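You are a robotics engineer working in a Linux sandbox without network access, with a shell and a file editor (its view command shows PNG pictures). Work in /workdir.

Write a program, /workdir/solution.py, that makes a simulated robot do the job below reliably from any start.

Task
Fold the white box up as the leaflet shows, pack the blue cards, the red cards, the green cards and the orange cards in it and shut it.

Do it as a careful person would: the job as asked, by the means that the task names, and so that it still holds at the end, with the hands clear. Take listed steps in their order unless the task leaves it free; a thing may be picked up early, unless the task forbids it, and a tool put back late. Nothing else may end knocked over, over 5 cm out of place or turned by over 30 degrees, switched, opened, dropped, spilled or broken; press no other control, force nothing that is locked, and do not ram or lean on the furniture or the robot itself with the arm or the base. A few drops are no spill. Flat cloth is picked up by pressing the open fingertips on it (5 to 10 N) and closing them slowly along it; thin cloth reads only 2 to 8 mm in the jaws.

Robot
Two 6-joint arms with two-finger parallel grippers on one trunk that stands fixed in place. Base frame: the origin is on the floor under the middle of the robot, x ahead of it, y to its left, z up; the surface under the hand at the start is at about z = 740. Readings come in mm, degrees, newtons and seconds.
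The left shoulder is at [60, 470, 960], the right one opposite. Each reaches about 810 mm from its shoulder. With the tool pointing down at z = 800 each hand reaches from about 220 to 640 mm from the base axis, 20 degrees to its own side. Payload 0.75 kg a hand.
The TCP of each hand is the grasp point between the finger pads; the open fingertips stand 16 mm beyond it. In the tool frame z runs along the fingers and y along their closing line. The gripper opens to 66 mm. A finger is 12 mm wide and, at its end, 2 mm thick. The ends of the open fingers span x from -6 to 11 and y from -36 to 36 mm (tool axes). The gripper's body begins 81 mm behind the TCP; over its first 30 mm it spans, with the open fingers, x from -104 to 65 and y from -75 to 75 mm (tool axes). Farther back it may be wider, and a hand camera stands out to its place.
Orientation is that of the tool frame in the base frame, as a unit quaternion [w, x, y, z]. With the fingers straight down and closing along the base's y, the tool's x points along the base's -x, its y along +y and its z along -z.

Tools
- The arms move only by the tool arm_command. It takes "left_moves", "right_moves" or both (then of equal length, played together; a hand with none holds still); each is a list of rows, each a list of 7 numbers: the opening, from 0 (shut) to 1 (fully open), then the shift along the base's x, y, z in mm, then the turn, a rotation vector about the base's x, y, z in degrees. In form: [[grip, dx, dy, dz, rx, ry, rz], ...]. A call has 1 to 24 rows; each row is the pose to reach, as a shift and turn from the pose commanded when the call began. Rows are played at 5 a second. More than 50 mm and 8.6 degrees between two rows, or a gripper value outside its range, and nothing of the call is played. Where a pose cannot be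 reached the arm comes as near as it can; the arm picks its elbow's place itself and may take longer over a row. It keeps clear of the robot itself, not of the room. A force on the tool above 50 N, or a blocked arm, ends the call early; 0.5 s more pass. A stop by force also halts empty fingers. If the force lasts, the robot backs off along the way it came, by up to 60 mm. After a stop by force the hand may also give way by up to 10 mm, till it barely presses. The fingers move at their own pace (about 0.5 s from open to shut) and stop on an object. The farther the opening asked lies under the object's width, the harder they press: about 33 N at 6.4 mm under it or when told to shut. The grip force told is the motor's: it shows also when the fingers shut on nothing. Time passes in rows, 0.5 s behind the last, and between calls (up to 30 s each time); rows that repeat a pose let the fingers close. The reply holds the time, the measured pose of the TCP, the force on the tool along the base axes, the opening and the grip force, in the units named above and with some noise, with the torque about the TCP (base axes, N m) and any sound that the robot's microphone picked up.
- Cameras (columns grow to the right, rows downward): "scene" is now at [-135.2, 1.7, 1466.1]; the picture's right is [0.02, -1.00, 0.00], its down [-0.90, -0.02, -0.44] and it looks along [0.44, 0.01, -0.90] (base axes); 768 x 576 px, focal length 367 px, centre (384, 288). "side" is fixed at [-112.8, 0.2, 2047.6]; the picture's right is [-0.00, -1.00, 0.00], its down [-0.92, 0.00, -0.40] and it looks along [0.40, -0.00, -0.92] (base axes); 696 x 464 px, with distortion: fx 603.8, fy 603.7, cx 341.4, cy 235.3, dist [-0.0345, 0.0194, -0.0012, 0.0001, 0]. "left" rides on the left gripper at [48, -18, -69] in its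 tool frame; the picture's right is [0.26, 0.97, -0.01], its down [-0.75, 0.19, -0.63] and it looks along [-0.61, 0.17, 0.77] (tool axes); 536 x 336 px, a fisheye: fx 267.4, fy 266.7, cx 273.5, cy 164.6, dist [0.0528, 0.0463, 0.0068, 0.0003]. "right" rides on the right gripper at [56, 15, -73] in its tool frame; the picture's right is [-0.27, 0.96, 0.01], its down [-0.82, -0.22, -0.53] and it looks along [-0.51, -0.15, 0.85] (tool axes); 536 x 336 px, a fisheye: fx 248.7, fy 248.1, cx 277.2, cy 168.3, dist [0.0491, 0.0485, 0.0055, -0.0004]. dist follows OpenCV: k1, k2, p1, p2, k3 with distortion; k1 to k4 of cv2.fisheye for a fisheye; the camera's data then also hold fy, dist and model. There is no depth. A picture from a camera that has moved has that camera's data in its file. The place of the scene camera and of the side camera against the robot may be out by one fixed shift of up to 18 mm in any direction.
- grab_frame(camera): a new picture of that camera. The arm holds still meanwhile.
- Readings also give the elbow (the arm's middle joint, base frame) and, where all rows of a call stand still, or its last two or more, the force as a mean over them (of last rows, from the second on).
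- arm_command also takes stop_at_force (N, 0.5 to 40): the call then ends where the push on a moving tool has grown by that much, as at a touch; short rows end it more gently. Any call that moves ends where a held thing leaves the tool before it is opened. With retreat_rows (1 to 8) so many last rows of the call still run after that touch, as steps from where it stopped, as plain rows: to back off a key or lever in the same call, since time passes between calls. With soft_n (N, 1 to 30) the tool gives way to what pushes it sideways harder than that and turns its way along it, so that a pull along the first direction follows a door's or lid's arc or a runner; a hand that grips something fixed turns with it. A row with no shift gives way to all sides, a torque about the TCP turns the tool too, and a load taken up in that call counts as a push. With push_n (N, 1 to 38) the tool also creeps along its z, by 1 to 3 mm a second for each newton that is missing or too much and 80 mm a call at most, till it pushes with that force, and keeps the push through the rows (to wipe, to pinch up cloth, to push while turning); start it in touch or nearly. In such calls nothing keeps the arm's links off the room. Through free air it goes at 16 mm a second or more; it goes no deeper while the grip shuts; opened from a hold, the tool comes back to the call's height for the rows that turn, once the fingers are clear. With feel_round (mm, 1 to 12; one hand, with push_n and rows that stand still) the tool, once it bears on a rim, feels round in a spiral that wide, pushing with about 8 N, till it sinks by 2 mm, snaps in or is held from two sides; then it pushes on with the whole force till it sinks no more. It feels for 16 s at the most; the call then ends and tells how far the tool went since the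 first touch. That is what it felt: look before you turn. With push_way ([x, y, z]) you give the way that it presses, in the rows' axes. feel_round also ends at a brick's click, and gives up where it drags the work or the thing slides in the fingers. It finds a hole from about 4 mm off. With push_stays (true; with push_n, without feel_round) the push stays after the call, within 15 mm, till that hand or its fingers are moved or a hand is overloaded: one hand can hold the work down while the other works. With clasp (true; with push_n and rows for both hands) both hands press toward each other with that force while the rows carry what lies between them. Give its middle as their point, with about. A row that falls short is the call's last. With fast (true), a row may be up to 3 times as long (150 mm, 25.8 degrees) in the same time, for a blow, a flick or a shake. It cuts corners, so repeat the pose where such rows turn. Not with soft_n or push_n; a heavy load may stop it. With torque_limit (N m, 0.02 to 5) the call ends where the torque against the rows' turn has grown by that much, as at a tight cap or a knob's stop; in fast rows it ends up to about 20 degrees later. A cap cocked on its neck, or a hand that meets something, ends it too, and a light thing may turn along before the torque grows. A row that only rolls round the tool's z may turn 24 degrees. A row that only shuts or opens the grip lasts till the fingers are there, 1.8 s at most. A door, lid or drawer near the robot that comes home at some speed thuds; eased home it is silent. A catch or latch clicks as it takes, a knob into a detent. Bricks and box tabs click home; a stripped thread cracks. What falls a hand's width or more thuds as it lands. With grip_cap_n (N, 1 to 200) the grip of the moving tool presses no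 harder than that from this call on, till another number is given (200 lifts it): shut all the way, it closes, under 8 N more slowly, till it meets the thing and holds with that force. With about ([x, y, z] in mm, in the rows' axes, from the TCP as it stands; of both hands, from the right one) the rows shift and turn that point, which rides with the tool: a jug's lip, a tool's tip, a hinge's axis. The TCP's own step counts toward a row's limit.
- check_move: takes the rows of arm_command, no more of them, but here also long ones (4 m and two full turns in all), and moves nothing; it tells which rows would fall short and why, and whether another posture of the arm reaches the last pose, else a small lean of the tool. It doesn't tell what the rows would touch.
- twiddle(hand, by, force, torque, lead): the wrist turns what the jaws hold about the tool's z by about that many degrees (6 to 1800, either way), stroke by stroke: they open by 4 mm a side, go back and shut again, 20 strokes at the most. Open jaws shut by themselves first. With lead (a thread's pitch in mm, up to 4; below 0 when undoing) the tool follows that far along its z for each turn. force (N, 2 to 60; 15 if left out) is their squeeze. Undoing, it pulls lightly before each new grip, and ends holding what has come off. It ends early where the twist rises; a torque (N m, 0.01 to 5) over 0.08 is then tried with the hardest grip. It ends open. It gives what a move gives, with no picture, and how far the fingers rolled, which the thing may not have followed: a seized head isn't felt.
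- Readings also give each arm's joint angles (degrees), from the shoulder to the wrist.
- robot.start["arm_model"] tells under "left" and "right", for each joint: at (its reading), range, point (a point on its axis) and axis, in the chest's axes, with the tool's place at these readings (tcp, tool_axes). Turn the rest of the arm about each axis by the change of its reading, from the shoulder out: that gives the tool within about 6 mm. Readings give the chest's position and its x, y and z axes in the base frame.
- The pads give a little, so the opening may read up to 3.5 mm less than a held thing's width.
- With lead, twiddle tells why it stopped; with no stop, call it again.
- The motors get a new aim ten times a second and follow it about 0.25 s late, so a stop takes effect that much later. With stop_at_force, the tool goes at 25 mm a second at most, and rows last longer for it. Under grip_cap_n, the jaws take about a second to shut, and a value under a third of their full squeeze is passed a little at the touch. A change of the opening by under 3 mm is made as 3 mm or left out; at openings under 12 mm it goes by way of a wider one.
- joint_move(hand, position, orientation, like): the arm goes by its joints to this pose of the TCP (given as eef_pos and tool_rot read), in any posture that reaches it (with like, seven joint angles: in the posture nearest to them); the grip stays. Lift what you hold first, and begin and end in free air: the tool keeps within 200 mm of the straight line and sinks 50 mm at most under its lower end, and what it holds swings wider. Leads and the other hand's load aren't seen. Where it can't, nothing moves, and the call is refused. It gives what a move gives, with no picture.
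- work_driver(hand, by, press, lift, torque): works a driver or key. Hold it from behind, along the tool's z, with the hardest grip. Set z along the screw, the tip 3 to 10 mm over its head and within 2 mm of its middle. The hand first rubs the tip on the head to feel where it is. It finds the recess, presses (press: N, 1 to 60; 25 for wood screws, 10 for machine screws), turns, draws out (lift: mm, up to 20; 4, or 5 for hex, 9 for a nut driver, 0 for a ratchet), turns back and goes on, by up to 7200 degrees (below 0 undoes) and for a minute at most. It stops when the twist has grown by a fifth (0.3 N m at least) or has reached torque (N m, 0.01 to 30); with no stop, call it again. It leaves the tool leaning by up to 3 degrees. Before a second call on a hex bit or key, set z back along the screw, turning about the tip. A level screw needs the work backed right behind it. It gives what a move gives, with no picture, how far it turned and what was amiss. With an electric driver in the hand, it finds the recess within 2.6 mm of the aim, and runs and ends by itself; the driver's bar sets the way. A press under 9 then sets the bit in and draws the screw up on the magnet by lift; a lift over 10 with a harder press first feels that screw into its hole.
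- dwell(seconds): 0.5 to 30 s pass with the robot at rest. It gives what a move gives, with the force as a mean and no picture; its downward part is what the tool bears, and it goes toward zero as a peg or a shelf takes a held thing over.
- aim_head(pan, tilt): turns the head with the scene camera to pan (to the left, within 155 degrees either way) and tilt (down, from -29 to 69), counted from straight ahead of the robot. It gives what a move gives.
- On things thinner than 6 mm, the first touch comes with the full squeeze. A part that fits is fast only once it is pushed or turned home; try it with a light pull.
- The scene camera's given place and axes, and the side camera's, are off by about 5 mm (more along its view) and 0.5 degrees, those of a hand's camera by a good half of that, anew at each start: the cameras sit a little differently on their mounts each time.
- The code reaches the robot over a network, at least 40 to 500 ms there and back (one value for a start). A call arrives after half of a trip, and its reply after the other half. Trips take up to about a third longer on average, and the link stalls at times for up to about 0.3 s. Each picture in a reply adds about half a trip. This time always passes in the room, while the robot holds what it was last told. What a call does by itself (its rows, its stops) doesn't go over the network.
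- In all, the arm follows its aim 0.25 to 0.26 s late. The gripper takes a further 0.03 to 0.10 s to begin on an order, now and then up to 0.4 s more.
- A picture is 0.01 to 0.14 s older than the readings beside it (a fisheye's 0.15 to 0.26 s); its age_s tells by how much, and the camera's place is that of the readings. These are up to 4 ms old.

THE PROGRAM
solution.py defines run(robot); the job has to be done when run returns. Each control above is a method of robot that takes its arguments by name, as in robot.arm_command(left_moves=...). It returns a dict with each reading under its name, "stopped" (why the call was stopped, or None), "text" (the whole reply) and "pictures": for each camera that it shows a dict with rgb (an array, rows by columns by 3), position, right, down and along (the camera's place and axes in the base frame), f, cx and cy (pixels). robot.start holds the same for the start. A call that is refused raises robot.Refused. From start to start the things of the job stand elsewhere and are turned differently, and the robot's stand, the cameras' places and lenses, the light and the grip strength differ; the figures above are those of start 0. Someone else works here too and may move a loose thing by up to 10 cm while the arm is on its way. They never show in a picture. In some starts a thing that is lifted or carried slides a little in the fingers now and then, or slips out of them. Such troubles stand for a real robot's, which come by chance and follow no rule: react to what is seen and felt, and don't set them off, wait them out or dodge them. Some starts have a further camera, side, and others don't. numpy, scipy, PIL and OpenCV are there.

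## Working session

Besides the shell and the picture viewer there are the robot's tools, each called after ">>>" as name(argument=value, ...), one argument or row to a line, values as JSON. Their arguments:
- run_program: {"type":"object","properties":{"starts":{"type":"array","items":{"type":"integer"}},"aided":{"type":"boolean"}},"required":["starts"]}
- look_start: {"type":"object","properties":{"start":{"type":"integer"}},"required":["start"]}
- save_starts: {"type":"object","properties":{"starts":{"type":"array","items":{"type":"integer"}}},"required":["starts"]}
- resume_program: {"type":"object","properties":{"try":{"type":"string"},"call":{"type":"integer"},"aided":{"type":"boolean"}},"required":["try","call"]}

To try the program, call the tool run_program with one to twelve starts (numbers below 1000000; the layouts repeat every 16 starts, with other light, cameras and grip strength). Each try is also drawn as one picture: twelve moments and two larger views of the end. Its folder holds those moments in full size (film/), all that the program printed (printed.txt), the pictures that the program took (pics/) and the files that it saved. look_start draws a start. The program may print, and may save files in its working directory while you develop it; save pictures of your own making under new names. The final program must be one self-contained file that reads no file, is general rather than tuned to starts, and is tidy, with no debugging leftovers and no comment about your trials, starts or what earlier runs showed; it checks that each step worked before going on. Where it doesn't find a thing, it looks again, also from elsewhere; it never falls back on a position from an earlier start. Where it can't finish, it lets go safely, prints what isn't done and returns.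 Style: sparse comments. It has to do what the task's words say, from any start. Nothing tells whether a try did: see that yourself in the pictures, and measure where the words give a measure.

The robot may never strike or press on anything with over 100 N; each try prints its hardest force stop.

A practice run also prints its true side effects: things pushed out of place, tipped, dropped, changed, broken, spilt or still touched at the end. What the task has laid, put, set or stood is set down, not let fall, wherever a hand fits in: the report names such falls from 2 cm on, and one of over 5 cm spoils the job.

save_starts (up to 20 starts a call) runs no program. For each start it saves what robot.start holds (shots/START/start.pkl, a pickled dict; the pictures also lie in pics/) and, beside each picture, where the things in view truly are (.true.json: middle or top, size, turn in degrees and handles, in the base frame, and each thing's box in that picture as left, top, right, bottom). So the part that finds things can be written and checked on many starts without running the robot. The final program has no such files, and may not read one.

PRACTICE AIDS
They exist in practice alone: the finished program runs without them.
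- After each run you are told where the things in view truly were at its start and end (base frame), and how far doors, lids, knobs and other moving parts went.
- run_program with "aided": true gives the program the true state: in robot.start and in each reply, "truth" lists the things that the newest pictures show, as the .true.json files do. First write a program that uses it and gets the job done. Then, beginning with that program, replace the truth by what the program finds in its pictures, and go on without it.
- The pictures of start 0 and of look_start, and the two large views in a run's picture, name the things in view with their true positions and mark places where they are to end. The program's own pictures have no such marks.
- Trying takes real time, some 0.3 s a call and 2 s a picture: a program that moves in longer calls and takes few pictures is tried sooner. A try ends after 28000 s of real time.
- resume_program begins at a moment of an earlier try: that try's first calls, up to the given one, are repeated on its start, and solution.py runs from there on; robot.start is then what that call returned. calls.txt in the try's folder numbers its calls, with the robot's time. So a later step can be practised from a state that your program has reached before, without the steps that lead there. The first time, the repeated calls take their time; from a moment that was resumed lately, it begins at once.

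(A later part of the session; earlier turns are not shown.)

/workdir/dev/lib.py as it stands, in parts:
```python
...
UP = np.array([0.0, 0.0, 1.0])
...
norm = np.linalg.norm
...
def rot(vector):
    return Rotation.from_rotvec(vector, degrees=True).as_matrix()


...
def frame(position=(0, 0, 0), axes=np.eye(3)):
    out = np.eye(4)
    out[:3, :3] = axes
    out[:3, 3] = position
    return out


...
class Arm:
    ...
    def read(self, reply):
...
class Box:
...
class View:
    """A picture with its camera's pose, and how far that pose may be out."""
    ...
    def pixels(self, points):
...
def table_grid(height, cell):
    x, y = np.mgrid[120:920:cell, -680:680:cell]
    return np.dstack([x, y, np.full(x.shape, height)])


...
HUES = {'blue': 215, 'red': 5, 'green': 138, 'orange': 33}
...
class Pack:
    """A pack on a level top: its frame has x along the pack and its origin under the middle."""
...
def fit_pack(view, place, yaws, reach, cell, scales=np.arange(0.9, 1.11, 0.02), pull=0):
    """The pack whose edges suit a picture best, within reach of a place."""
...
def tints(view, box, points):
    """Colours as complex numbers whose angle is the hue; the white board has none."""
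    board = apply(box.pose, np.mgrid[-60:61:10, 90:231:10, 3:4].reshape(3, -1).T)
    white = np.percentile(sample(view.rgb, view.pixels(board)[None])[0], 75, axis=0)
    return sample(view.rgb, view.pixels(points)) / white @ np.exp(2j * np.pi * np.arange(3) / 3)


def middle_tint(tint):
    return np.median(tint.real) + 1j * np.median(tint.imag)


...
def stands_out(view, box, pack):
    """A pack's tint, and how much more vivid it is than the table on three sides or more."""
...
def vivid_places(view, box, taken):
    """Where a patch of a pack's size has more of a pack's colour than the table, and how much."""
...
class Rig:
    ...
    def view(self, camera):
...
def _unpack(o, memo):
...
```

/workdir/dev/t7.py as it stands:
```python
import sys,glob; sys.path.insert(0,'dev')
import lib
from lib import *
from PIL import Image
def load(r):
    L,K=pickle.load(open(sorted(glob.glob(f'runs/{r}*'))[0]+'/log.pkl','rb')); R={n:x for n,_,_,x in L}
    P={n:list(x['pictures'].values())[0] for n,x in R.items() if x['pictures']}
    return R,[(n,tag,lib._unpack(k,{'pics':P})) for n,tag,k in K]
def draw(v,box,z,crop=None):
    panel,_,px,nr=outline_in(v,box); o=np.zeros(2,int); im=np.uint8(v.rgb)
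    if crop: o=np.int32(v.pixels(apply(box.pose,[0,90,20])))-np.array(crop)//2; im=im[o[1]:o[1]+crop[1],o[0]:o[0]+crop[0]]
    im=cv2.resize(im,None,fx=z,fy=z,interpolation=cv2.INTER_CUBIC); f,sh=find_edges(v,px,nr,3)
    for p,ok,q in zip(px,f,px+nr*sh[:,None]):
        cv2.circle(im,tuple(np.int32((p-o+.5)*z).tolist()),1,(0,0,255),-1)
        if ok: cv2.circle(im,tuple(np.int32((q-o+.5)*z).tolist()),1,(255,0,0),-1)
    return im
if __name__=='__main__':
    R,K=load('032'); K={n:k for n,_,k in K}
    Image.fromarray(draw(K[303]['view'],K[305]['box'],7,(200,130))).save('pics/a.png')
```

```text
start 45: the program ran to its end; ended at 1020 s after 549 calls; force stops 0; side effects: none; picture: runs/069_start45/film.png
truly, at the start (base frame, mm): white box middle [459.0, -86.0, 737.0], turned -2.0 degrees; blue cards middle [580.0, 426.0, 745.0], turned 0.0 degrees; white box inside top [459.0, -84.0, 739.0], turned -2.0 degrees; red cards middle [684.0, -368.0, 745.0], turned -60.0 degrees; green cards middle [380.0, -359.0, 745.0], turned -142.0 degrees; orange cards middle [468.0, 308.0, 745.0], turned 147.0 degrees; white box left lid wing middle [345.0, 128.0, 737.0], turned to 0.0 degrees (shut 90.0, open 0.0); white box left back ear middle [331.0, 24.0, 737.0], turned to 0.0 degrees (shut 90.0, open 0.0); white box left front ear middle [325.0, -189.0, 737.0], turned to -0.0 degrees (shut 90.0, open 0.0); white box front wall middle [456.0, -192.0, 737.0], turned to -0.0 degrees (shut 90.0, open 0.0); white box lid middle [465.0, 122.0, 737.0], turned to 0.0 degrees (shut 90.0, open 0.0); white box wall top middle [455.0, -220.0, 737.0], turned to -0.0 degrees (shut 90.0, open 0.0); white box inner wall middle [455.0, -247.0, 737.0], turned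 to -0.0 degrees (shut 90.0, open 0.0); white box back wall middle [462.0, 21.0, 737.0], turned to -0.0 degrees (shut 90.0, open 0.0); white box left side middle [328.0, -82.0, 737.0], turned to 0.0 degrees (shut 90.0, open 0.0); white box lid flap middle [468.0, 218.0, 737.0], turned to 0.0 degrees (shut 90.0, open 0.0)
truly, at the end (base frame, mm): white box middle [411.0, -33.0, 737.0], turned -1.0 degrees; blue cards middle [372.0, -27.0, 748.0], turned -91.0 degrees; white box inside top [411.0, -31.0, 739.0], turned -1.0 degrees; red cards middle [452.0, -30.0, 748.0], turned 89.0 degrees; green cards middle [453.0, -27.0, 766.0], turned 89.0 degrees; orange cards middle [369.0, -24.0, 766.0], turned -91.0 degrees; white box left front ear middle [333.0, -111.0, 762.0], turned to 89.6 degrees (shut 90.0, open 0.0); white box wall top middle [410.0, -112.0, 786.0], turned to 87.7 degrees (shut 90.0, open 0.0); white box front wall middle [410.0, -115.0, 762.0], turned to 89.4 degrees (shut 90.0, open 0.0); white box inner wall middle [410.0, -108.0, 762.0], turned to 91.5 degrees (shut 90.0, open 0.0); white box lid flap middle [410.0, -103.0, 764.0], turned to 86.4 degrees (shut 90.0, open 0.0); white box left back ear middle [332.0, 46.0, 762.0], turned to 89.6 degrees (shut 90.0, open 0.0); white box right front ear middle [488.0, -112.0, 762.0], turned to 89.6 degrees (shut 90.0, open 0.0); white box left side middle [304.0, -32.0, 762.0], turned to 89.3 degrees (shut 90.0, open 0.0); white box left lid wing middle [309.0, -28.0, 766.0], turned to 89.4 degrees (shut 90.0, open 0.0); white box back wall middle [412.0, 49.0, 762.0], turned to 87.5 degrees (shut 90.0, open 0.0)
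truly, parts that move: white box left lid wing turns from 90 (shut) to 0 (open) degrees: 0 at the start, -1.5 to 172 on the way, 89.4 at the end; white box left back ear turns from 90 (shut) to 0 (open) degrees: 0 at the start, -11.1 to 172 on the way, 89.6 at the end; white box left front ear turns from 90 (shut) to 0 (open) degrees: -0 at the start, -5.4 to 172 on the way, 89.6 at the end; white box front wall turns from 90 (shut) to 0 (open) degrees: -0 at the start, -0 to 91.5 on the way, 89.4 at the end; white box lid turns from 90 (shut) to 0 (open) degrees: 0 at the start, -0.5 to 93.3 on the way, 93.3 at the end; white box wall top turns from 90 (shut) to 0 (open) degrees: -0 at the start, -0 to 157.9 on the way, 87.7 at the end; white box inner wall turns from 90 (shut) to 0 (open) degrees: -0 at the start, -0 to 110.3 on the way, 91.5 at the end; white box back wall turns from 90 (shut) to 0 (open) degrees: -0 at the start, -0.4 to 90.6 on the way, 87.5 at the end
DONE

start 46: the program ran to its end; ended at 1102 s after 532 calls; force stops 0; side effects: none; picture: runs/069_start46/film.png
truly, at the start (base frame, mm): white box middle [425.0, -101.0, 748.0], turned -5.0 degrees; blue cards middle [399.0, 328.0, 757.0], turned 85.0 degrees; white box inside top [425.0, -100.0, 750.0], turned -5.0 degrees; red cards middle [622.0, 289.0, 757.0], turned -141.0 degrees; green cards middle [274.0, -397.0, 757.0], turned -91.0 degrees; orange cards middle [496.0, -389.0, 757.0], turned 33.0 degrees; white box wall top middle [413.0, -235.0, 748.0], turned to -0.0 degrees (shut 90.0, open 0.0); white box inner wall middle [410.0, -262.0, 748.0], turned to -0.0 degrees (shut 90.0, open 0.0); white box front wall middle [415.0, -207.0, 748.0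], turned to -0.0 degrees (shut 90.0, open 0.0); white box left front ear middle [285.0, -196.0, 748.0], turned to -0.0 degrees (shut 90.0, open 0.0); white box left back ear middle [305.0, 16.0, 748.0], turned to 0.0 degrees (shut 90.0, open 0.0); white box left lid wing middle [325.0, 119.0, 748.0], turned to 0.0 degrees (shut 90.0, open 0.0); white box right front ear middle [546.0, -221.0, 748.0], turned to -0.0 degrees (shut 90.0, open 0.0); white box left side middle [295.0, -89.0, 748.0], turned to 0.0 degrees (shut 90.0, open 0.0); white box back wall middle [435.0, 4.0, 748.0], turned to -0.0 degrees (shut 90.0, open 0.0); white box lid middle [445.0, 105.0, 748.0], turned to 0.0 degrees (shut 90.0, open 0.0)
truly, at the end (base frame, mm): white box middle [402.0, -29.0, 748.0], turned -2.0 degrees; blue cards middle [362.0, -24.0, 760.0], turned 88.0 degrees; white box inside top [402.0, -28.0, 750.0], turned -2.0 degrees; red cards middle [442.0, -16.0, 760.0], turned 89.0 degrees; green cards middle [444.0, -20.0, 779.0], turned 87.0 degrees; orange cards middle [362.0, -21.0, 779.0], turned -93.0 degrees; white box left front ear middle [323.0, -106.0, 773.0], turned to 89.6 degrees (shut 90.0, open 0.0); white box wall top middle [400.0, -108.0, 798.0], turned to 86.5 degrees (shut 90.0, open 0.0); white box front wall middle [400.0, -111.0, 773.0], turned to 89.4 degrees (shut 90.0, open 0.0); white box inner wall middle [400.0, -104.0, 774.0], turned to 92.6 degrees (shut 90.0, open 0.0); white box lid flap middle [400.0, -99.0, 777.0], turned to 86.9 degrees (shut 90.0, open 0.0); white box left back ear middle [325.0, 51.0, 773.0], turned to 89.4 degrees (shut 90.0, open 0.0); white box right front ear middle [478.0, -110.0, 773.0], turned to 89.6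 degrees (shut 90.0, open 0.0); white box left side middle [295.0, -26.0, 773.0], turned to 89.2 degrees (shut 90.0, open 0.0); white box left lid wing middle [300.0, -23.0, 778.0], turned to 90.4 degrees (shut 90.0, open 0.0); white box back wall middle [404.0, 53.0, 773.0], turned to 87.4 degrees (shut 90.0, open 0.0)
truly, parts that move: white box wall top turns from 90 (shut) to 0 (open) degrees: -0 at the start, -0 to 157.5 on the way, 86.5 at the end; white box inner wall turns from 90 (shut) to 0 (open) degrees: -0 at the start, -0 to 109.6 on the way, 92.6 at the end; white box front wall turns from 90 (shut) to 0 (open) degrees: -0 at the start, -0 to 91.6 on the way, 89.4 at the end; white box left front ear turns from 90 (shut) to 0 (open) degrees: -0 at the start, -4 to 172 on the way, 89.6 at the end; white box left back ear turns from 90 (shut) to 0 (open) degrees: 0 at the start, -13 to 172 on the way, 89.4 at the end; white box left lid wing turns from 90 (shut) to 0 (open) degrees: 0 at the start, 0 to 172 on the way, 90.4 at the end; white box right front ear turns from 90 (shut) to 0 (open) degrees: -0 at the start, -0.7 to 172 on the way, 89.6 at the end; white box left side turns from 90 (shut) to 0 (open) degrees: 0 at the start, 0 to 137 on the way, 89.2 at the end
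DONE

start 47: the program ran to its end; ended at 1101 s after 532 calls; force stops 0; side effects: none; picture: runs/069_start47/film.png
truly, at the start (base frame, mm): white box middle [443.0, -23.0, 744.0], turned 11.0 degrees; blue cards middle [389.0, 352.0, 752.0], turned 121.0 degrees; white box inside top [442.0, -21.0, 746.0], turned 11.0 degrees; red cards middle [663.0, -284.0, 752.0], turned -17.0 degrees; green cards middle [408.0, -383.0, 752.0], turned -88.0 degrees; orange cards middle [526.0, 308.0, 752.0], turned 3.0 degrees; white box lid middle [404.0, 181.0, 744.0], turned to 0.0 degrees (shut 90.0, open 0.0); white box back wall middle [423.0, 81.0, 744.0], turned to -0.0 degrees (shut 90.0, open 0.0); white box left lid wing middle [285.0, 161.0, 744.0], turned to 0.0 degrees (shut 90.0, open 0.0); white box left back ear middle [294.0, 56.0, 744.0], turned to 0.0 degrees (shut 90.0, open 0.0); white box lid flap middle [386.0, 275.0, 744.0], turned to 0.0 degrees (shut 90.0, open 0.0); white box right lid wing middle [522.0, 206.0, 744.0], turned to 0.0 degrees (shut 90.0, open 0.0); white box right back ear middle [551.0, 105.0, 744.0], turned to 0.0 degrees (shut 90.0, open 0.0); white box left side middle [314.0, -48.0, 744.0], turned to 0.0 degrees (shut 90.0, open 0.0); white box right side middle [571.0, 1.0, 744.0], turned to 0.0 degrees (shut 90.0, open 0.0); white box left front ear middle [334.0, -153.0, 744.0], turned to -0.0 degrees (shut 90.0, open 0.0)
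truly, at the end (base frame, mm): white box middle [401.0, -27.0, 744.0], turned 0.0 degrees; blue cards middle [359.0, -19.0, 755.0], turned 90.0 degrees; white box inside top [401.0, -26.0, 746.0], turned 0.0 degrees; red cards middle [438.0, -24.0, 755.0], turned 91.0 degrees; green cards middle [439.0, -24.0, 772.0], turned -90.0 degrees; orange cards middle [358.0, -19.0, 772.0], turned -90.0 degrees; white box left front ear middle [324.0, -106.0, 769.0], turned to 89.6 degrees (shut 90.0, open 0.0); white box wall top middle [401.0, -106.0, 794.0], turned to 88.2 degrees (shut 90.0, open 0.0); white box front wall middle [401.0, -109.0, 769.0], turned to 89.4 degrees (shut 90.0, open 0.0); white box inner wall middle [401.0, -102.0, 770.0], turned to 91.0 degrees (shut 90.0, open 0.0); white box lid flap middle [401.0, -98.0, 770.0], turned to 86.0 degrees (shut 90.0, open 0.0); white box left back ear middle [321.0, 50.0, 769.0], turned to 89.5 degrees (shut 90.0, open 0.0); white box right front ear middle [479.0, -105.0, 769.0], turned to 89.6 degrees (shut 90.0, open 0.0); white box left side middle [294.0, -28.0, 769.0], turned to 89.4 degrees (shut 90.0, open 0.0); white box left lid wing middle [299.0, -24.0, 773.0], turned to 90.4 degrees (shut 90.0, open 0.0); white box back wall middle [400.0, 55.0, 769.0], turned to 87.5 degrees (shut 90.0, open 0.0)
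truly, parts that move: white box lid turns from 90 (shut) to 0 (open) degrees: 0 at the start, -0.5 to 93.7 on the way, 93.7 at the end; white box back wall turns from 90 (shut) to 0 (open) degrees: -0 at the start, -0.3 to 90.6 on the way, 87.5 at the end; white box left lid wing turns from 90 (shut) to 0 (open) degrees: 0 at the start, 0 to 172 on the way, 90.4 at the end; white box left back ear turns from 90 (shut) to 0 (open) degrees: 0 at the start, -11.6 to 172 on the way, 89.5 at the end; white box lid flap turns from 90 (shut) to 0 (open) degrees: 0 at the start, 0 to 121.8 on the way, 86 at the end; white box right lid wing turns from 90 (shut) to 0 (open) degrees: 0 at the start, 0 to 172 on the way, 90 at the end; white box right back ear turns from 90 (shut) to 0 (open) degrees: 0 at the start, -10.4 to 172 on the way, 89.5 at the end; white box left side turns from 90 (shut) to 0 (open) degrees: 0 at the start, 0 to 137.5 on the way, 89.4 at the end
DONE
```

```bash
cd /workdir && W=150 ./lg 'TROUBLE|AGAIN|CKPT (shut)|Trace'
```

```text
## runs/069_start33 10:08
404 TROUBLE packing the blue cards a finger landed on the blue cards | 
408 AGAIN packing the blue cards
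541 == CKPT shutting t=1084 | 
## runs/069_start34 10:08
516 == CKPT shutting t=1145 | 
## runs/069_start35 10:08
300 AGAIN locking the inner wall
510 TROUBLE packing the green cards the green cards slipped out of the fingers | 
514 AGAIN packing the green cards
613 == CKPT shutting t=1166 | 
## runs/069_start36 10:08
421 TROUBLE packing the red cards the red cards slipped out of the fingers | 
425 AGAIN packing the red cards
540 == CKPT shutting t=1127 | 
## runs/069_start37 10:08
78 TROUBLE laying the box ready the blue cards slipped out of the fingers | 
80 AGAIN laying the box ready
558 == CKPT shutting t=1190 | 
## runs/069_start38 10:08
531 AGAIN shutting the lid
545 AGAIN shutting the lid
559 AGAIN shutting the lid
573 AGAIN shutting the lid
587 AGAIN shutting the lid
587 Traceback (most recent call last):  line 1899, in run main(job, RESUME and RESUME[0])  line 1939, in main job.insist(*s, tries=TRIES)  line 1365, 
## runs/069_start39 10:08
356 AGAIN locking the inner wall
636 == CKPT shutting t=1177 | 
## runs/069_start40 10:08
65 TROUBLE laying the box ready the green cards slipped out of the fingers | 
67 AGAIN laying the box ready
71 TROUBLE laying the box ready the green cards were moved | 
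73 AGAIN laying the box ready
594 == CKPT shutting t=1102 | 
## runs/069_start41 10:08
43 TROUBLE laying the box ready the green cards were moved | 
45 AGAIN laying the box ready
471 Traceback (most recent call last):  line 1899, in run main(job, RESUME and RESUME[0])  line 1939, in main job.insist(*s, tries=TRIES)  line 1360, 
## runs/069_start45 10:08
548 == CKPT shutting t=1014 | 
## runs/069_start46 10:08
531 == CKPT shutting t=1096 | 
## runs/069_start47 10:08
531 == CKPT shutting t=1094 | 
```

```bash
cd /workdir; tail -7 runs/069_start41/log.txt | cut -c1-560; sed -n '/CKPT lifting/,$p' runs/069_start38/log.txt | head -12 | cut -c1-150
```

```text
455 down (57 -345 5) d(0 -1 1) F(1 -1 2) g64.6 | 
460 set (-39 5 8) d(1 -3 -1) F(-2 -3 4) g54.7 | 
464 colour -139 16
464 lies b(-3 2 0 1) s0.0
464 == CKPT blue t=1008 | 
471 packs g(-2 -5 -1 0) s1.9 o(0 3 0 0) s2.1 red
471 Traceback (most recent call last):  line 1899, in run main(job, RESUME and RESUME[0])  line 1939, in main job.insist(*s, tries=TRIES)  line 1360, in insist smooth = attempt(action, *args)  line 1351, in attempt return call(*args) in (None, True)  line 1678, in pack self.carry_pack(colour, goal, 64)  line 1296, in carry_pack arm = self.arm_for(self.packs[colour]) KeyError: 'red' 
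501 == CKPT lifting t=1009 | 
508 ajar (2 32 81) d(2 -1 3) F(-4 6 4) g64.6 | (402 -37 745 -1 0) back=91 Lbe=91 lid=58
512 look [93, 66] err -2.0 -3.1 y1.0 inner-37| 
514 tuck (1 -68 97) d(1 0 3) F(-6 -7 2) g60.0 | lid=61 flap=100
515 in (0 -73 56) d(0 -1 0) F(2 -2 0) g60.1 | lid=75 flap=105
519 look [93, 76] err -3.1 -2.4 y0.8 inner-37| back=88 lid=82 flap=94
523 shut (-2 -57 53) d(-2 -3 -2) F(-1 -2 4) g60.0 | Lbe=90 lid=94 flap=86 Rbe=90
531 look [88, 86, 80] err -2.7 -3.0 y0.8 inner-37 nw-70| 
531 AGAIN shutting the lid
537 shut (-2 -55 52) d(-2 -1 -3) F(-1 -1 3) g60.0 | 
545 look [90, 90, 84] err -2.6 -2.7 y0.8 inner-37 nw-69| 
545 AGAIN shutting the lid
```

```bash
cd /workdir && grep -n " packs " runs/069_start41/log.txt | cut -c1-130; cat > dev/t43.py <<'E'
import pickle,numpy as np,sys,re,glob
G={'__name__':'x'}; exec(open('dev/lib.py').read(),G); globals().update({k:v for k,v in G.items() if k[:2]!='__'}); G['DBG']=lambda *a:0
d=sys.argv[1]
log,keep=pickle.load(open(d+'/log.pkl','rb')); pics={n:list(r['pictures'].values())[0] for n,name,kw,r in log if name=='grab_frame'}
ims=[]
for n,t,k in keep:
    if t!='packs' or n<int(sys.argv[2]): continue
    k=_unpack(k,{'pics':pics}); view,box=k['view'],k['box']; c=np.array(k['truth'][sys.argv[3]+' cards']['centre'])
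    px=view.pixels(c[None])[0].astype(int); ims.append(cv2.resize(cv2.getRectSubPix(np.uint8(view.rgb),(100,80),tuple(map(float,px))),None,fx=3,fy=3))
    print(n,k['wanted'])
    for vivid,place in vivid_places(view,box,k['taken']):
        if norm((place-c)[:2])>70: continue
        p=fit_pack(view,place,range(0,180,5),34,2,(0.93,1,1.07)); tint,con=stands_out(view,box,p)
        print('  ',place-c,p.place-c,'vivid %.3f con %.3f score %.2f hue %.0f'%(vivid,con,p.score,np.angle(tint,deg=True)))
cv2.imwrite('pics/a.png',np.hstack(ims[-4:])[...,::-1])
E
python3 dev/t43.py runs/069_start41 0 red
```

```text
7:41 packs b(-2 4 -3 0) s2.3 o(-2 4 2 0) s2.1 g(-2 -2 -1 0) s1.9 red
12:52 packs b(-2 5 2 0) s2.3 g(-2 -5 -1 0) s1.9 o(-2 3 2 0) s2.1 red
39:193 packs b(-2 4 -3 0) s2.3 g(-2 -5 -1 0) s1.9 o(-2 3 2 0) s2.1 red
86:357 packs b(0 4 1 0) s2.4 g(-1 -3 -1 0) s1.9 o(0 3 0 0) s2.1 red
100:426 packs b(-2 4 1 0) s2.4 o(0 3 0 0) s2.0 g(-1 -3 -1 0) s1.9 red
102:447 packs b(-2 4 1 0) s2.4 g(-2 -5 -1 0) s1.9 o(0 3 0 0) s2.1 red
110:471 packs g(-2 -5 -1 0) s1.9 o(0 3 0 0) s2.1 red
36 ['blue', 'red', 'green', 'orange']
38 ['red']
40 ['red']
47 ['blue', 'red', 'green', 'orange']
49 ['red']
51 ['red']
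188 ['blue', 'red', 'green', 'orange']
190 ['red']
192 ['red']
352 ['blue', 'red', 'green', 'orange']
354 ['red']
356 ['red']
421 ['blue', 'red', 'green', 'orange']
423 ['red']
425 ['red']
442 ['blue', 'red', 'green', 'orange']
444 ['red']
446 ['red']
466 ['red', 'green', 'orange']
468 ['red']
470 ['red']
```

View /workdir/pics/a.png

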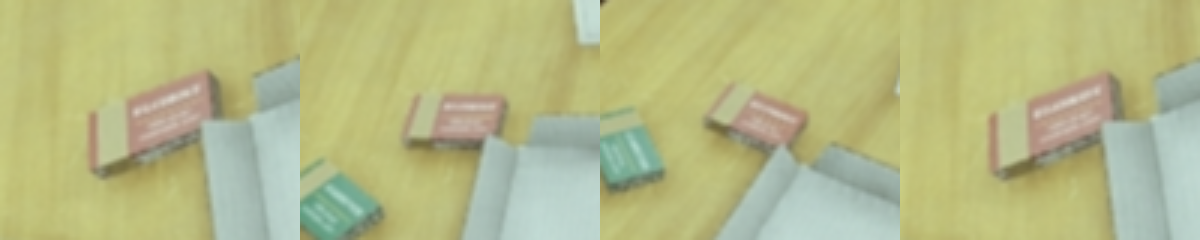

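>>> save_starts(
  starts=[2009,2025,2041,2057,2073,2089,2105,2121,2000,2001,2002,2003,2004,2005,2006,2007,2008,2010,2011,2012],
)

```text
shots/2009: start.pkl, pics/000_scene.true.json, pics/000_right.true.json, pics/000_left.true.json, pics/000_side.true.json
shots/2025: start.pkl, pics/000_scene.true.json, pics/000_right.true.json, pics/000_left.true.json, pics/000_side.true.json
shots/2041: start.pkl, pics/000_scene.true.json, pics/000_right.true.json, pics/000_left.true.json, pics/000_side.true.json
shots/2057: start.pkl, pics/000_scene.true.json, pics/000_right.true.json, pics/000_left.true.json, pics/000_side.true.json
shots/2073: start.pkl, pics/000_scene.true.json, pics/000_right.true.json, pics/000_left.true.json, pics/000_side.true.json
shots/2089: start.pkl, pics/000_scene.true.json, pics/000_right.true.json, pics/000_left.true.json, pics/000_side.true.json
shots/2105: start.pkl, pics/000_scene.true.json, pics/000_right.true.json, pics/000_left.true.json, pics/000_side.true.json
shots/2121: start.pkl, pics/000_scene.true.json, pics/000_right.true.json, pics/000_left.true.json, pics/000_side.true.json
shots/2000: start.pkl, pics/000_scene.true.json, pics/000_right.true.json, pics/000_left.true.json, pics/000_side.true.json
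shots/2001: start.pkl, pics/000_scene.true.json, pics/000_right.true.json, pics/000_left.true.json, pics/000_side.true.json
shots/2002: start.pkl, pics/000_scene.true.json, pics/000_right.true.json, pics/000_left.true.json, pics/000_side.true.json
shots/2003: start.pkl, pics/000_scene.true.json, pics/000_right.true.json, pics/000_left.true.json, pics/000_side.true.json
shots/2004: start.pkl, pics/000_scene.true.json, pics/000_right.true.json, pics/000_left.true.json, pics/000_side.true.json
shots/2005: start.pkl, pics/000_scene.true.json, pics/000_right.true.json, pics/000_left.true.json, pics/000_side.true.json
shots/2006: start.pkl, pics/000_scene.true.json, pics/000_right.true.json, pics/000_left.true.json, pics/000_side.true.json
shots/2007: start.pkl, pics/000_scene.true.json, pics/000_right.true.json, pics/000_left.true.json, pics/000_side.true.json
shots/2008: start.pkl, pics/000_scene.true.json, pics/000_right.true.json, pics/000_left.true.json, pics/000_side.true.json
shots/2010: start.pkl, pics/000_scene.true.json, pics/000_right.true.json, pics/000_left.true.json, pics/000_side.true.json
shots/2011: start.pkl, pics/000_scene.true.json, pics/000_right.true.json, pics/000_left.true.json, pics/000_side.true.json
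shots/2012: start.pkl, pics/000_scene.true.json, pics/000_right.true.json, pics/000_left.true.json, pics/000_side.true.json
```

```bash
cd /workdir && cat dev/t30.py dev/t31.py; ls -la /tmp/packs.pkl; ls shots | wc -l; ls shots/2009 shots/2009/pics
```

```text
# dataset of pack-finding views -> /tmp/packs.pkl
import sys,os; sys.path.insert(0,'dev')
from t7 import *
D=[];I=[]
for d in sorted(glob.glob('runs/0[4-9]*'))+sorted(glob.glob('runs/1*')):
    r=d[5:]
    try: R,K=load(r)
    except Exception as e: continue
    last=None
    for n,t,k in K:
        T={c:k['truth'].get(c+' cards') for c in HUES}
        if t=='packs' and all(T.values()):
            key=str([T[c]['centre'] for c in HUES])+str(np.round(k['box'].pose[:2,3]/30))
            if key==last: continue
            last=key; D.append((r,n,k['view'].data,k['view'].pose,k['box'].pose,k['box'].angles,k.get('wanted',list(HUES)),k.get('taken',[]),T,k['truth']['white box']['centre']))
        if t=='inspect' and T[k['colour']]:
            I.append((r,n,k['view'].data,k['view'].pose,k['pack'].pose,k['colour'],T[k['colour']],k['box'].pose,k['truth']['white box']['centre']))
pickle.dump((D,I),open('/tmp/packs.pkl','wb')); print(len(D),len(I),sorted({d[0].split('_')[1] for d in D}))
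import json
for s in sorted(map(int,os.listdir('shots'))):
    st=pickle.load(open(f'shots/{s}/start.pkl','rb')); T={t['name']:t for t in json.load(open(f'shots/{s}/pics/000_scene.true.json'))['things']}
    v=View(st['pictures']['scene']); box=find_blank(v)
    if box is None or 'white box' not in T: print(s,'nobox'); continue
    TT={c:T.get(c+' cards') for c in HUES}
    D.append(('shot%d'%s,0,v.data,v.pose,box.pose,box.angles,[c for c in HUES if TT[c]],[],TT,T['white box']['centre']))
pickle.dump((D,I),open('/tmp/packs.pkl','wb')); print(len(D))
import sys,time; sys.path.insert(0,'dev')
from t7 import *
from multiprocessing import Pool
cv2.setNumThreads(1)
D,I=pickle.load(open('/tmp/packs.pkl','rb')); D=[d for d in D if d[0][:3]!='041']
LSA=lib.linear_sum_assignment; FP=lib.fit_pack
def f(d):
    r,n,data,pose,bp,ang,wanted,taken,T,bc=d; v=View(data); v.pose=pose; box=Box(bp,ang); off=bp[:2,3]-bc[:2]; t0=time.process_time(); M=[]; Q=[]
    lib.linear_sum_assignment=lambda m:(M.append(-m),LSA(m))[1]; lib.fit_pack=lambda *a:(Q.append(FP(*a)),Q[-1])[1]
    P=spot_packs(v,box,wanted,taken); bad=[]; C=[]
    for c in wanted:
        if c not in P: bad.append(c+' none'); continue
        e=norm(P[c].place[:2]-off-T[c]['centre'][:2]); y=wrap(heading(P[c].pose[:,0])-T[c]['yaw']-90*(T[c]['size'][1]>T[c]['size'][0]),180)
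        if e>18 or abs(y)>12: bad.append('%s e%d y%d'%(c,e,y))
    for q,m in zip(Q,M[0]):
        for c,x in zip(wanted,m): C.append((r,n,c,norm(q.place[:2]-off-T[c]['centre'][:2]),x))
    return r,n,bad,C,time.process_time()-t0
O=Pool(2).map(f,D)
for r,n,bad,C,t in O:
    if bad: print(r,n,bad)
print('time',np.mean([o[4] for o in O]))
C=[c for o in O for c in o[3]]; print('true',np.sort([c[4] for c in C if c[3]<20 and c[0][0]!='s'])[:5]*100,'false',sorted([(int(c[4]*100),*c[:3]) for c in C if c[3]>70])[-8:])
-rw-r--r-- 1 agent agent 354876932 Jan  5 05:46 /tmp/packs.pkl
61
shots/2009:
pics
start.pkl

shots/2009/pics:
000_left.json
000_left.png
000_left.true.json
000_right.json
000_right.png
000_right.true.json
000_scene.json
000_scene.png
000_scene.true.json
000_side.json
000_side.png
000_side.true.json
```

```bash
cd /workdir; sed -i 's/^    last=None$/    last=None; n0=len(D)/; s/            if key==last: continue/            if key==last or (len(D)-n0>=2 and (len(k.get("taken",[]))%2==0 or len(D)-n0>=4)): continue/' dev/t30.py && sed -i "s#glob.glob('runs/0\[4-9\]\*')#glob.glob('runs/05[3]*')+glob.glob('runs/06[0479]*')+glob.glob('runs/0[7-9]*')#" dev/t30.py && timeout 550 python3 dev/t30.py | cut -c1-300
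```

```text
173 286 ['start10', 'start11', 'start12', 'start13', 'start14', 'start15', 'start17', 'start18', 'start19', 'start2', 'start20', 'start21', 'start22', 'start23', 'start24', 'start25', 'start26', 'start27', 'start28', 'start29', 'start3', 'start30', 'start31', 'start32', 'start33', 'start34', 'start3
234
```

```bash
cd /workdir && cat > dev/t44.py <<'E'
import sys,time; sys.path.insert(0,'dev')
from t7 import *
D,I=pickle.load(open('/tmp/packs.pkl','rb')); seen=set(); im=np.full((700,900,3),255,np.uint8); col=dict(blue=(255,0,0),red=(0,0,255),green=(0,160,0),orange=(0,140,255))
P=lambda t:(int(300+t.real*750),int(480-t.imag*750))
cv2.line(im,P(-1+0j),P(1+0j),(0,0,0)); cv2.line(im,P(-1j),P(1j),(0,0,0))
for r,n,data,pose,bp,ang,wanted,taken,T,bc in D:
    if r in seen: continue
    seen.add(r); v=View(data); v.pose=pose; box=Box(bp,ang); off=bp[:2,3]-bc[:2]
    grid=table_grid(bp[2,3]+18,4); x,y=grid[...,0],abs(grid[...,1]); t=tints(v,box,grid); wood=middle_tint(t[(abs(x-460)<130)&(y<450)&(abs(t)>0.06)])
    cv2.circle(im,P(wood),3,(0,0,0),-1)
    for c in wanted:
        p=Pack(frame((*(T[c]['centre'][:2]+off),bp[2,3]),rot(UP*(T[c]['yaw']+90*(T[c]['size'][1]>T[c]['size'][0])))),1); tint,_=stands_out(v,box,p)
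        cv2.circle(im,P(tint),3,col[c],-1)
        if c in('red','orange'): cv2.line(im,P(tint),P(wood),tuple(int(255-(255-q)*.3) for q in col[c]))
cv2.imwrite('pics/a.png',im)
E
python3 dev/t44.py; timeout 500 python3 dev/t31.py | cut -c1-400
```

```text
064_start22 210 ['orange none']
064_start22 336 ['orange none']
064_start29 36 ['orange none']
064_start29 175 ['orange none']
064_start32 36 ['red none']
067_start32 36 ['red none']
067_start32 52 ['red none']
067_start32 73 ['red none']
069_start41 36 ['red none']
069_start41 47 ['red none']
069_start41 190 ['red none']
069_start41 354 ['red none']
069_start46 36 ['red none']
069_start46 188 ['red none']
069_start46 306 ['red none']
069_start46 373 ['red none']
shot0 0 ['red none']
shot1 0 ['green e22 y2']
shot2 0 ['red none']
shot3 0 ['orange e20 y89']
shot6 0 ['blue none']
shot10 0 ['orange e43 y15']
shot11 0 ['blue none']
shot12 0 ['orange e41 y44']
shot41 0 ['red none']
shot42 0 ['orange none']
shot43 0 ['orange none']
shot45 0 ['red none']
shot46 0 ['red none']
shot50 0 ['red none', 'orange none']
shot59 0 ['blue none', 'orange none']
shot60 0 ['orange none']
shot61 0 ['red none']
shot111 0 ['red e45 y87', 'orange none']
shot1004 0 ['orange e70 y-31']
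shot2001 0 ['orange e28 y89']
shot2002 0 ['red e13 y57']
shot2010 0 ['orange e14 y-90']
shot2011 0 ['blue none']
shot2012 0 ['orange none']
shot2105 0 ['red none']
shot2121 0 ['red none']
time 0.40660799305982903
true [0.9 1.6 5.7 5.9 6. ] false [(32, '069_start45', 186, 'orange'), (32, '069_start45', 432, 'orange'), (32, 'shot2000', 0, 'orange'), (32, 'shot3', 0, 'orange'), (33, '053_start3', 64, 'orange'), (33, 'shot2010', 0, 'orange'), (33, 'shot42', 0, 'orange'), (34, '053_start3', 411, 'orange')]
```

View /workdir/pics/a.png

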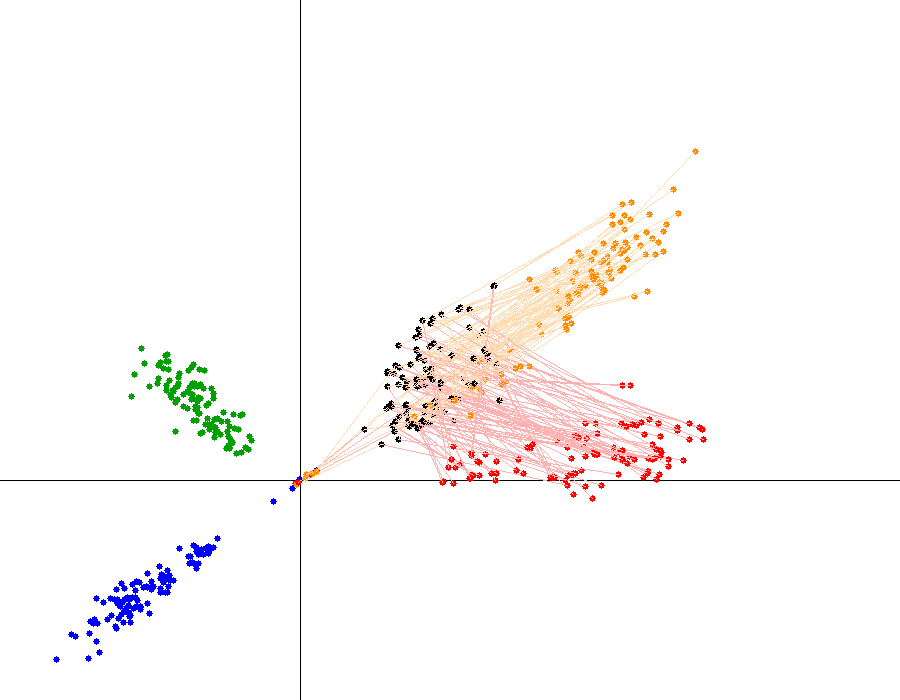

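```bash
cd /workdir && cat > dev/t45.py <<'E'
import sys,time; sys.path.insert(0,'dev')
from t7 import *
D,I=pickle.load(open('/tmp/packs.pkl','rb')); ims=[]
for a in sys.argv[1:]:
    rr,nn,c=a.split(':'); c=[h for h in HUES if h[0]==c][0]
    r,n,data,pose,bp,ang,wanted,taken,T,bc=[d for d in D if d[0]==rr and d[1]==int(nn)][0]
    v=View(data); v.pose=pose; box=Box(bp,ang); off=bp[:2,3]-bc[:2]; place=np.r_[T[c]['centre'][:2]+off,bp[2,3]]
    p=fit_pack(v,place,range(0,180,5),10,2,(0.93,1,1.07)); tint,con=stands_out(v,box,p)
    print(a,place[:2].astype(int),'score %.2f con %.3f hue %d |%.2f|'%(p.score,con,np.angle(tint,deg=True),abs(tint)),[(k,round(float(s),3)) for k,(s,q) in enumerate(vivid_places(v,box,taken)) if norm(q-place)<60])
    ims.append(cv2.resize(cv2.getRectSubPix(np.uint8(v.rgb),(80,64),tuple(map(float,v.pixels(place[None])[0]))),None,fx=2.5,fy=2.5))
ims+=[0*ims[0]]*(-len(ims)%6)
cv2.imwrite('pics/a.png',np.vstack([np.hstack(ims[k:k+6]) for k in range(0,len(ims),6)])[...,::-1])
E
python3 dev/t45.py 064_start22:210:o 064_start29:36:o 064_start32:36:r 069_start46:36:r shot0:0:r shot2:0:r shot3:0:o shot10:0:o shot12:0:o shot42:0:o shot43:0:o shot50:0:o shot59:0:o shot60:0:o shot111:0:o shot1004:0:o shot2001:0:o shot2012:0:o
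```

```text
064_start22:210:o [534 350] score 1.57 con 0.052 hue 27 |0.26| [(0, 0.024)]
064_start29:36:o [462 310] score 1.87 con 0.001 hue 27 |0.26| [(3, 0.028)]
064_start32:36:r [373 269] score 1.70 con 0.049 hue 0 |0.23| [(4, 0.024)]
069_start46:36:r [622 287] score 1.66 con 0.031 hue 0 |0.19| [(3, 0.024)]
shot0:0:r [379 268] score 1.93 con 0.044 hue 5 |0.26| []
shot2:0:r [ 643 -227] score 0.70 con 0.081 hue -2 |0.09| [(3, 0.03)]
shot3:0:o [562 234] score 1.54 con 0.327 hue 38 |0.53| [(1, 0.252)]
shot10:0:o [ 629 -318] score 1.25 con 0.124 hue 28 |0.19| [(3, 0.057)]
shot12:0:o [ 636 -213] score 0.94 con 0.075 hue 31 |0.27| [(3, 0.061)]
shot42:0:o [ 634 -304] score 0.48 con -0.074 hue 10 |0.01| []
shot43:0:o [ 616 -266] score 0.64 con 0.009 hue -120 |0.00| [(3, 0.021)]
shot50:0:o [413 382] score 1.68 con 0.044 hue 28 |0.26| [(5, 0.021)]
shot59:0:o [ 621 -258] score 0.64 con -0.049 hue 36 |0.01| [(2, 0.042)]
shot60:0:o [ 637 -208] score 1.12 con -0.235 hue 28 |0.02| [(3, 0.088), (4, 0.026)]
shot111:0:o [530 302] score 1.56 con 0.049 hue 27 |0.33| [(3, 0.03)]
shot1004:0:o [ 638 -211] score 1.14 con 0.050 hue 31 |0.20| [(3, 0.084), (4, 0.064)]
shot2001:0:o [ 538 -362] score 1.69 con 0.204 hue 33 |0.51| [(0, 0.148)]
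shot2012:0:o [ 633 -215] score 1.30 con -0.146 hue 29 |0.03| [(3, 0.078), (4, 0.076)]
```

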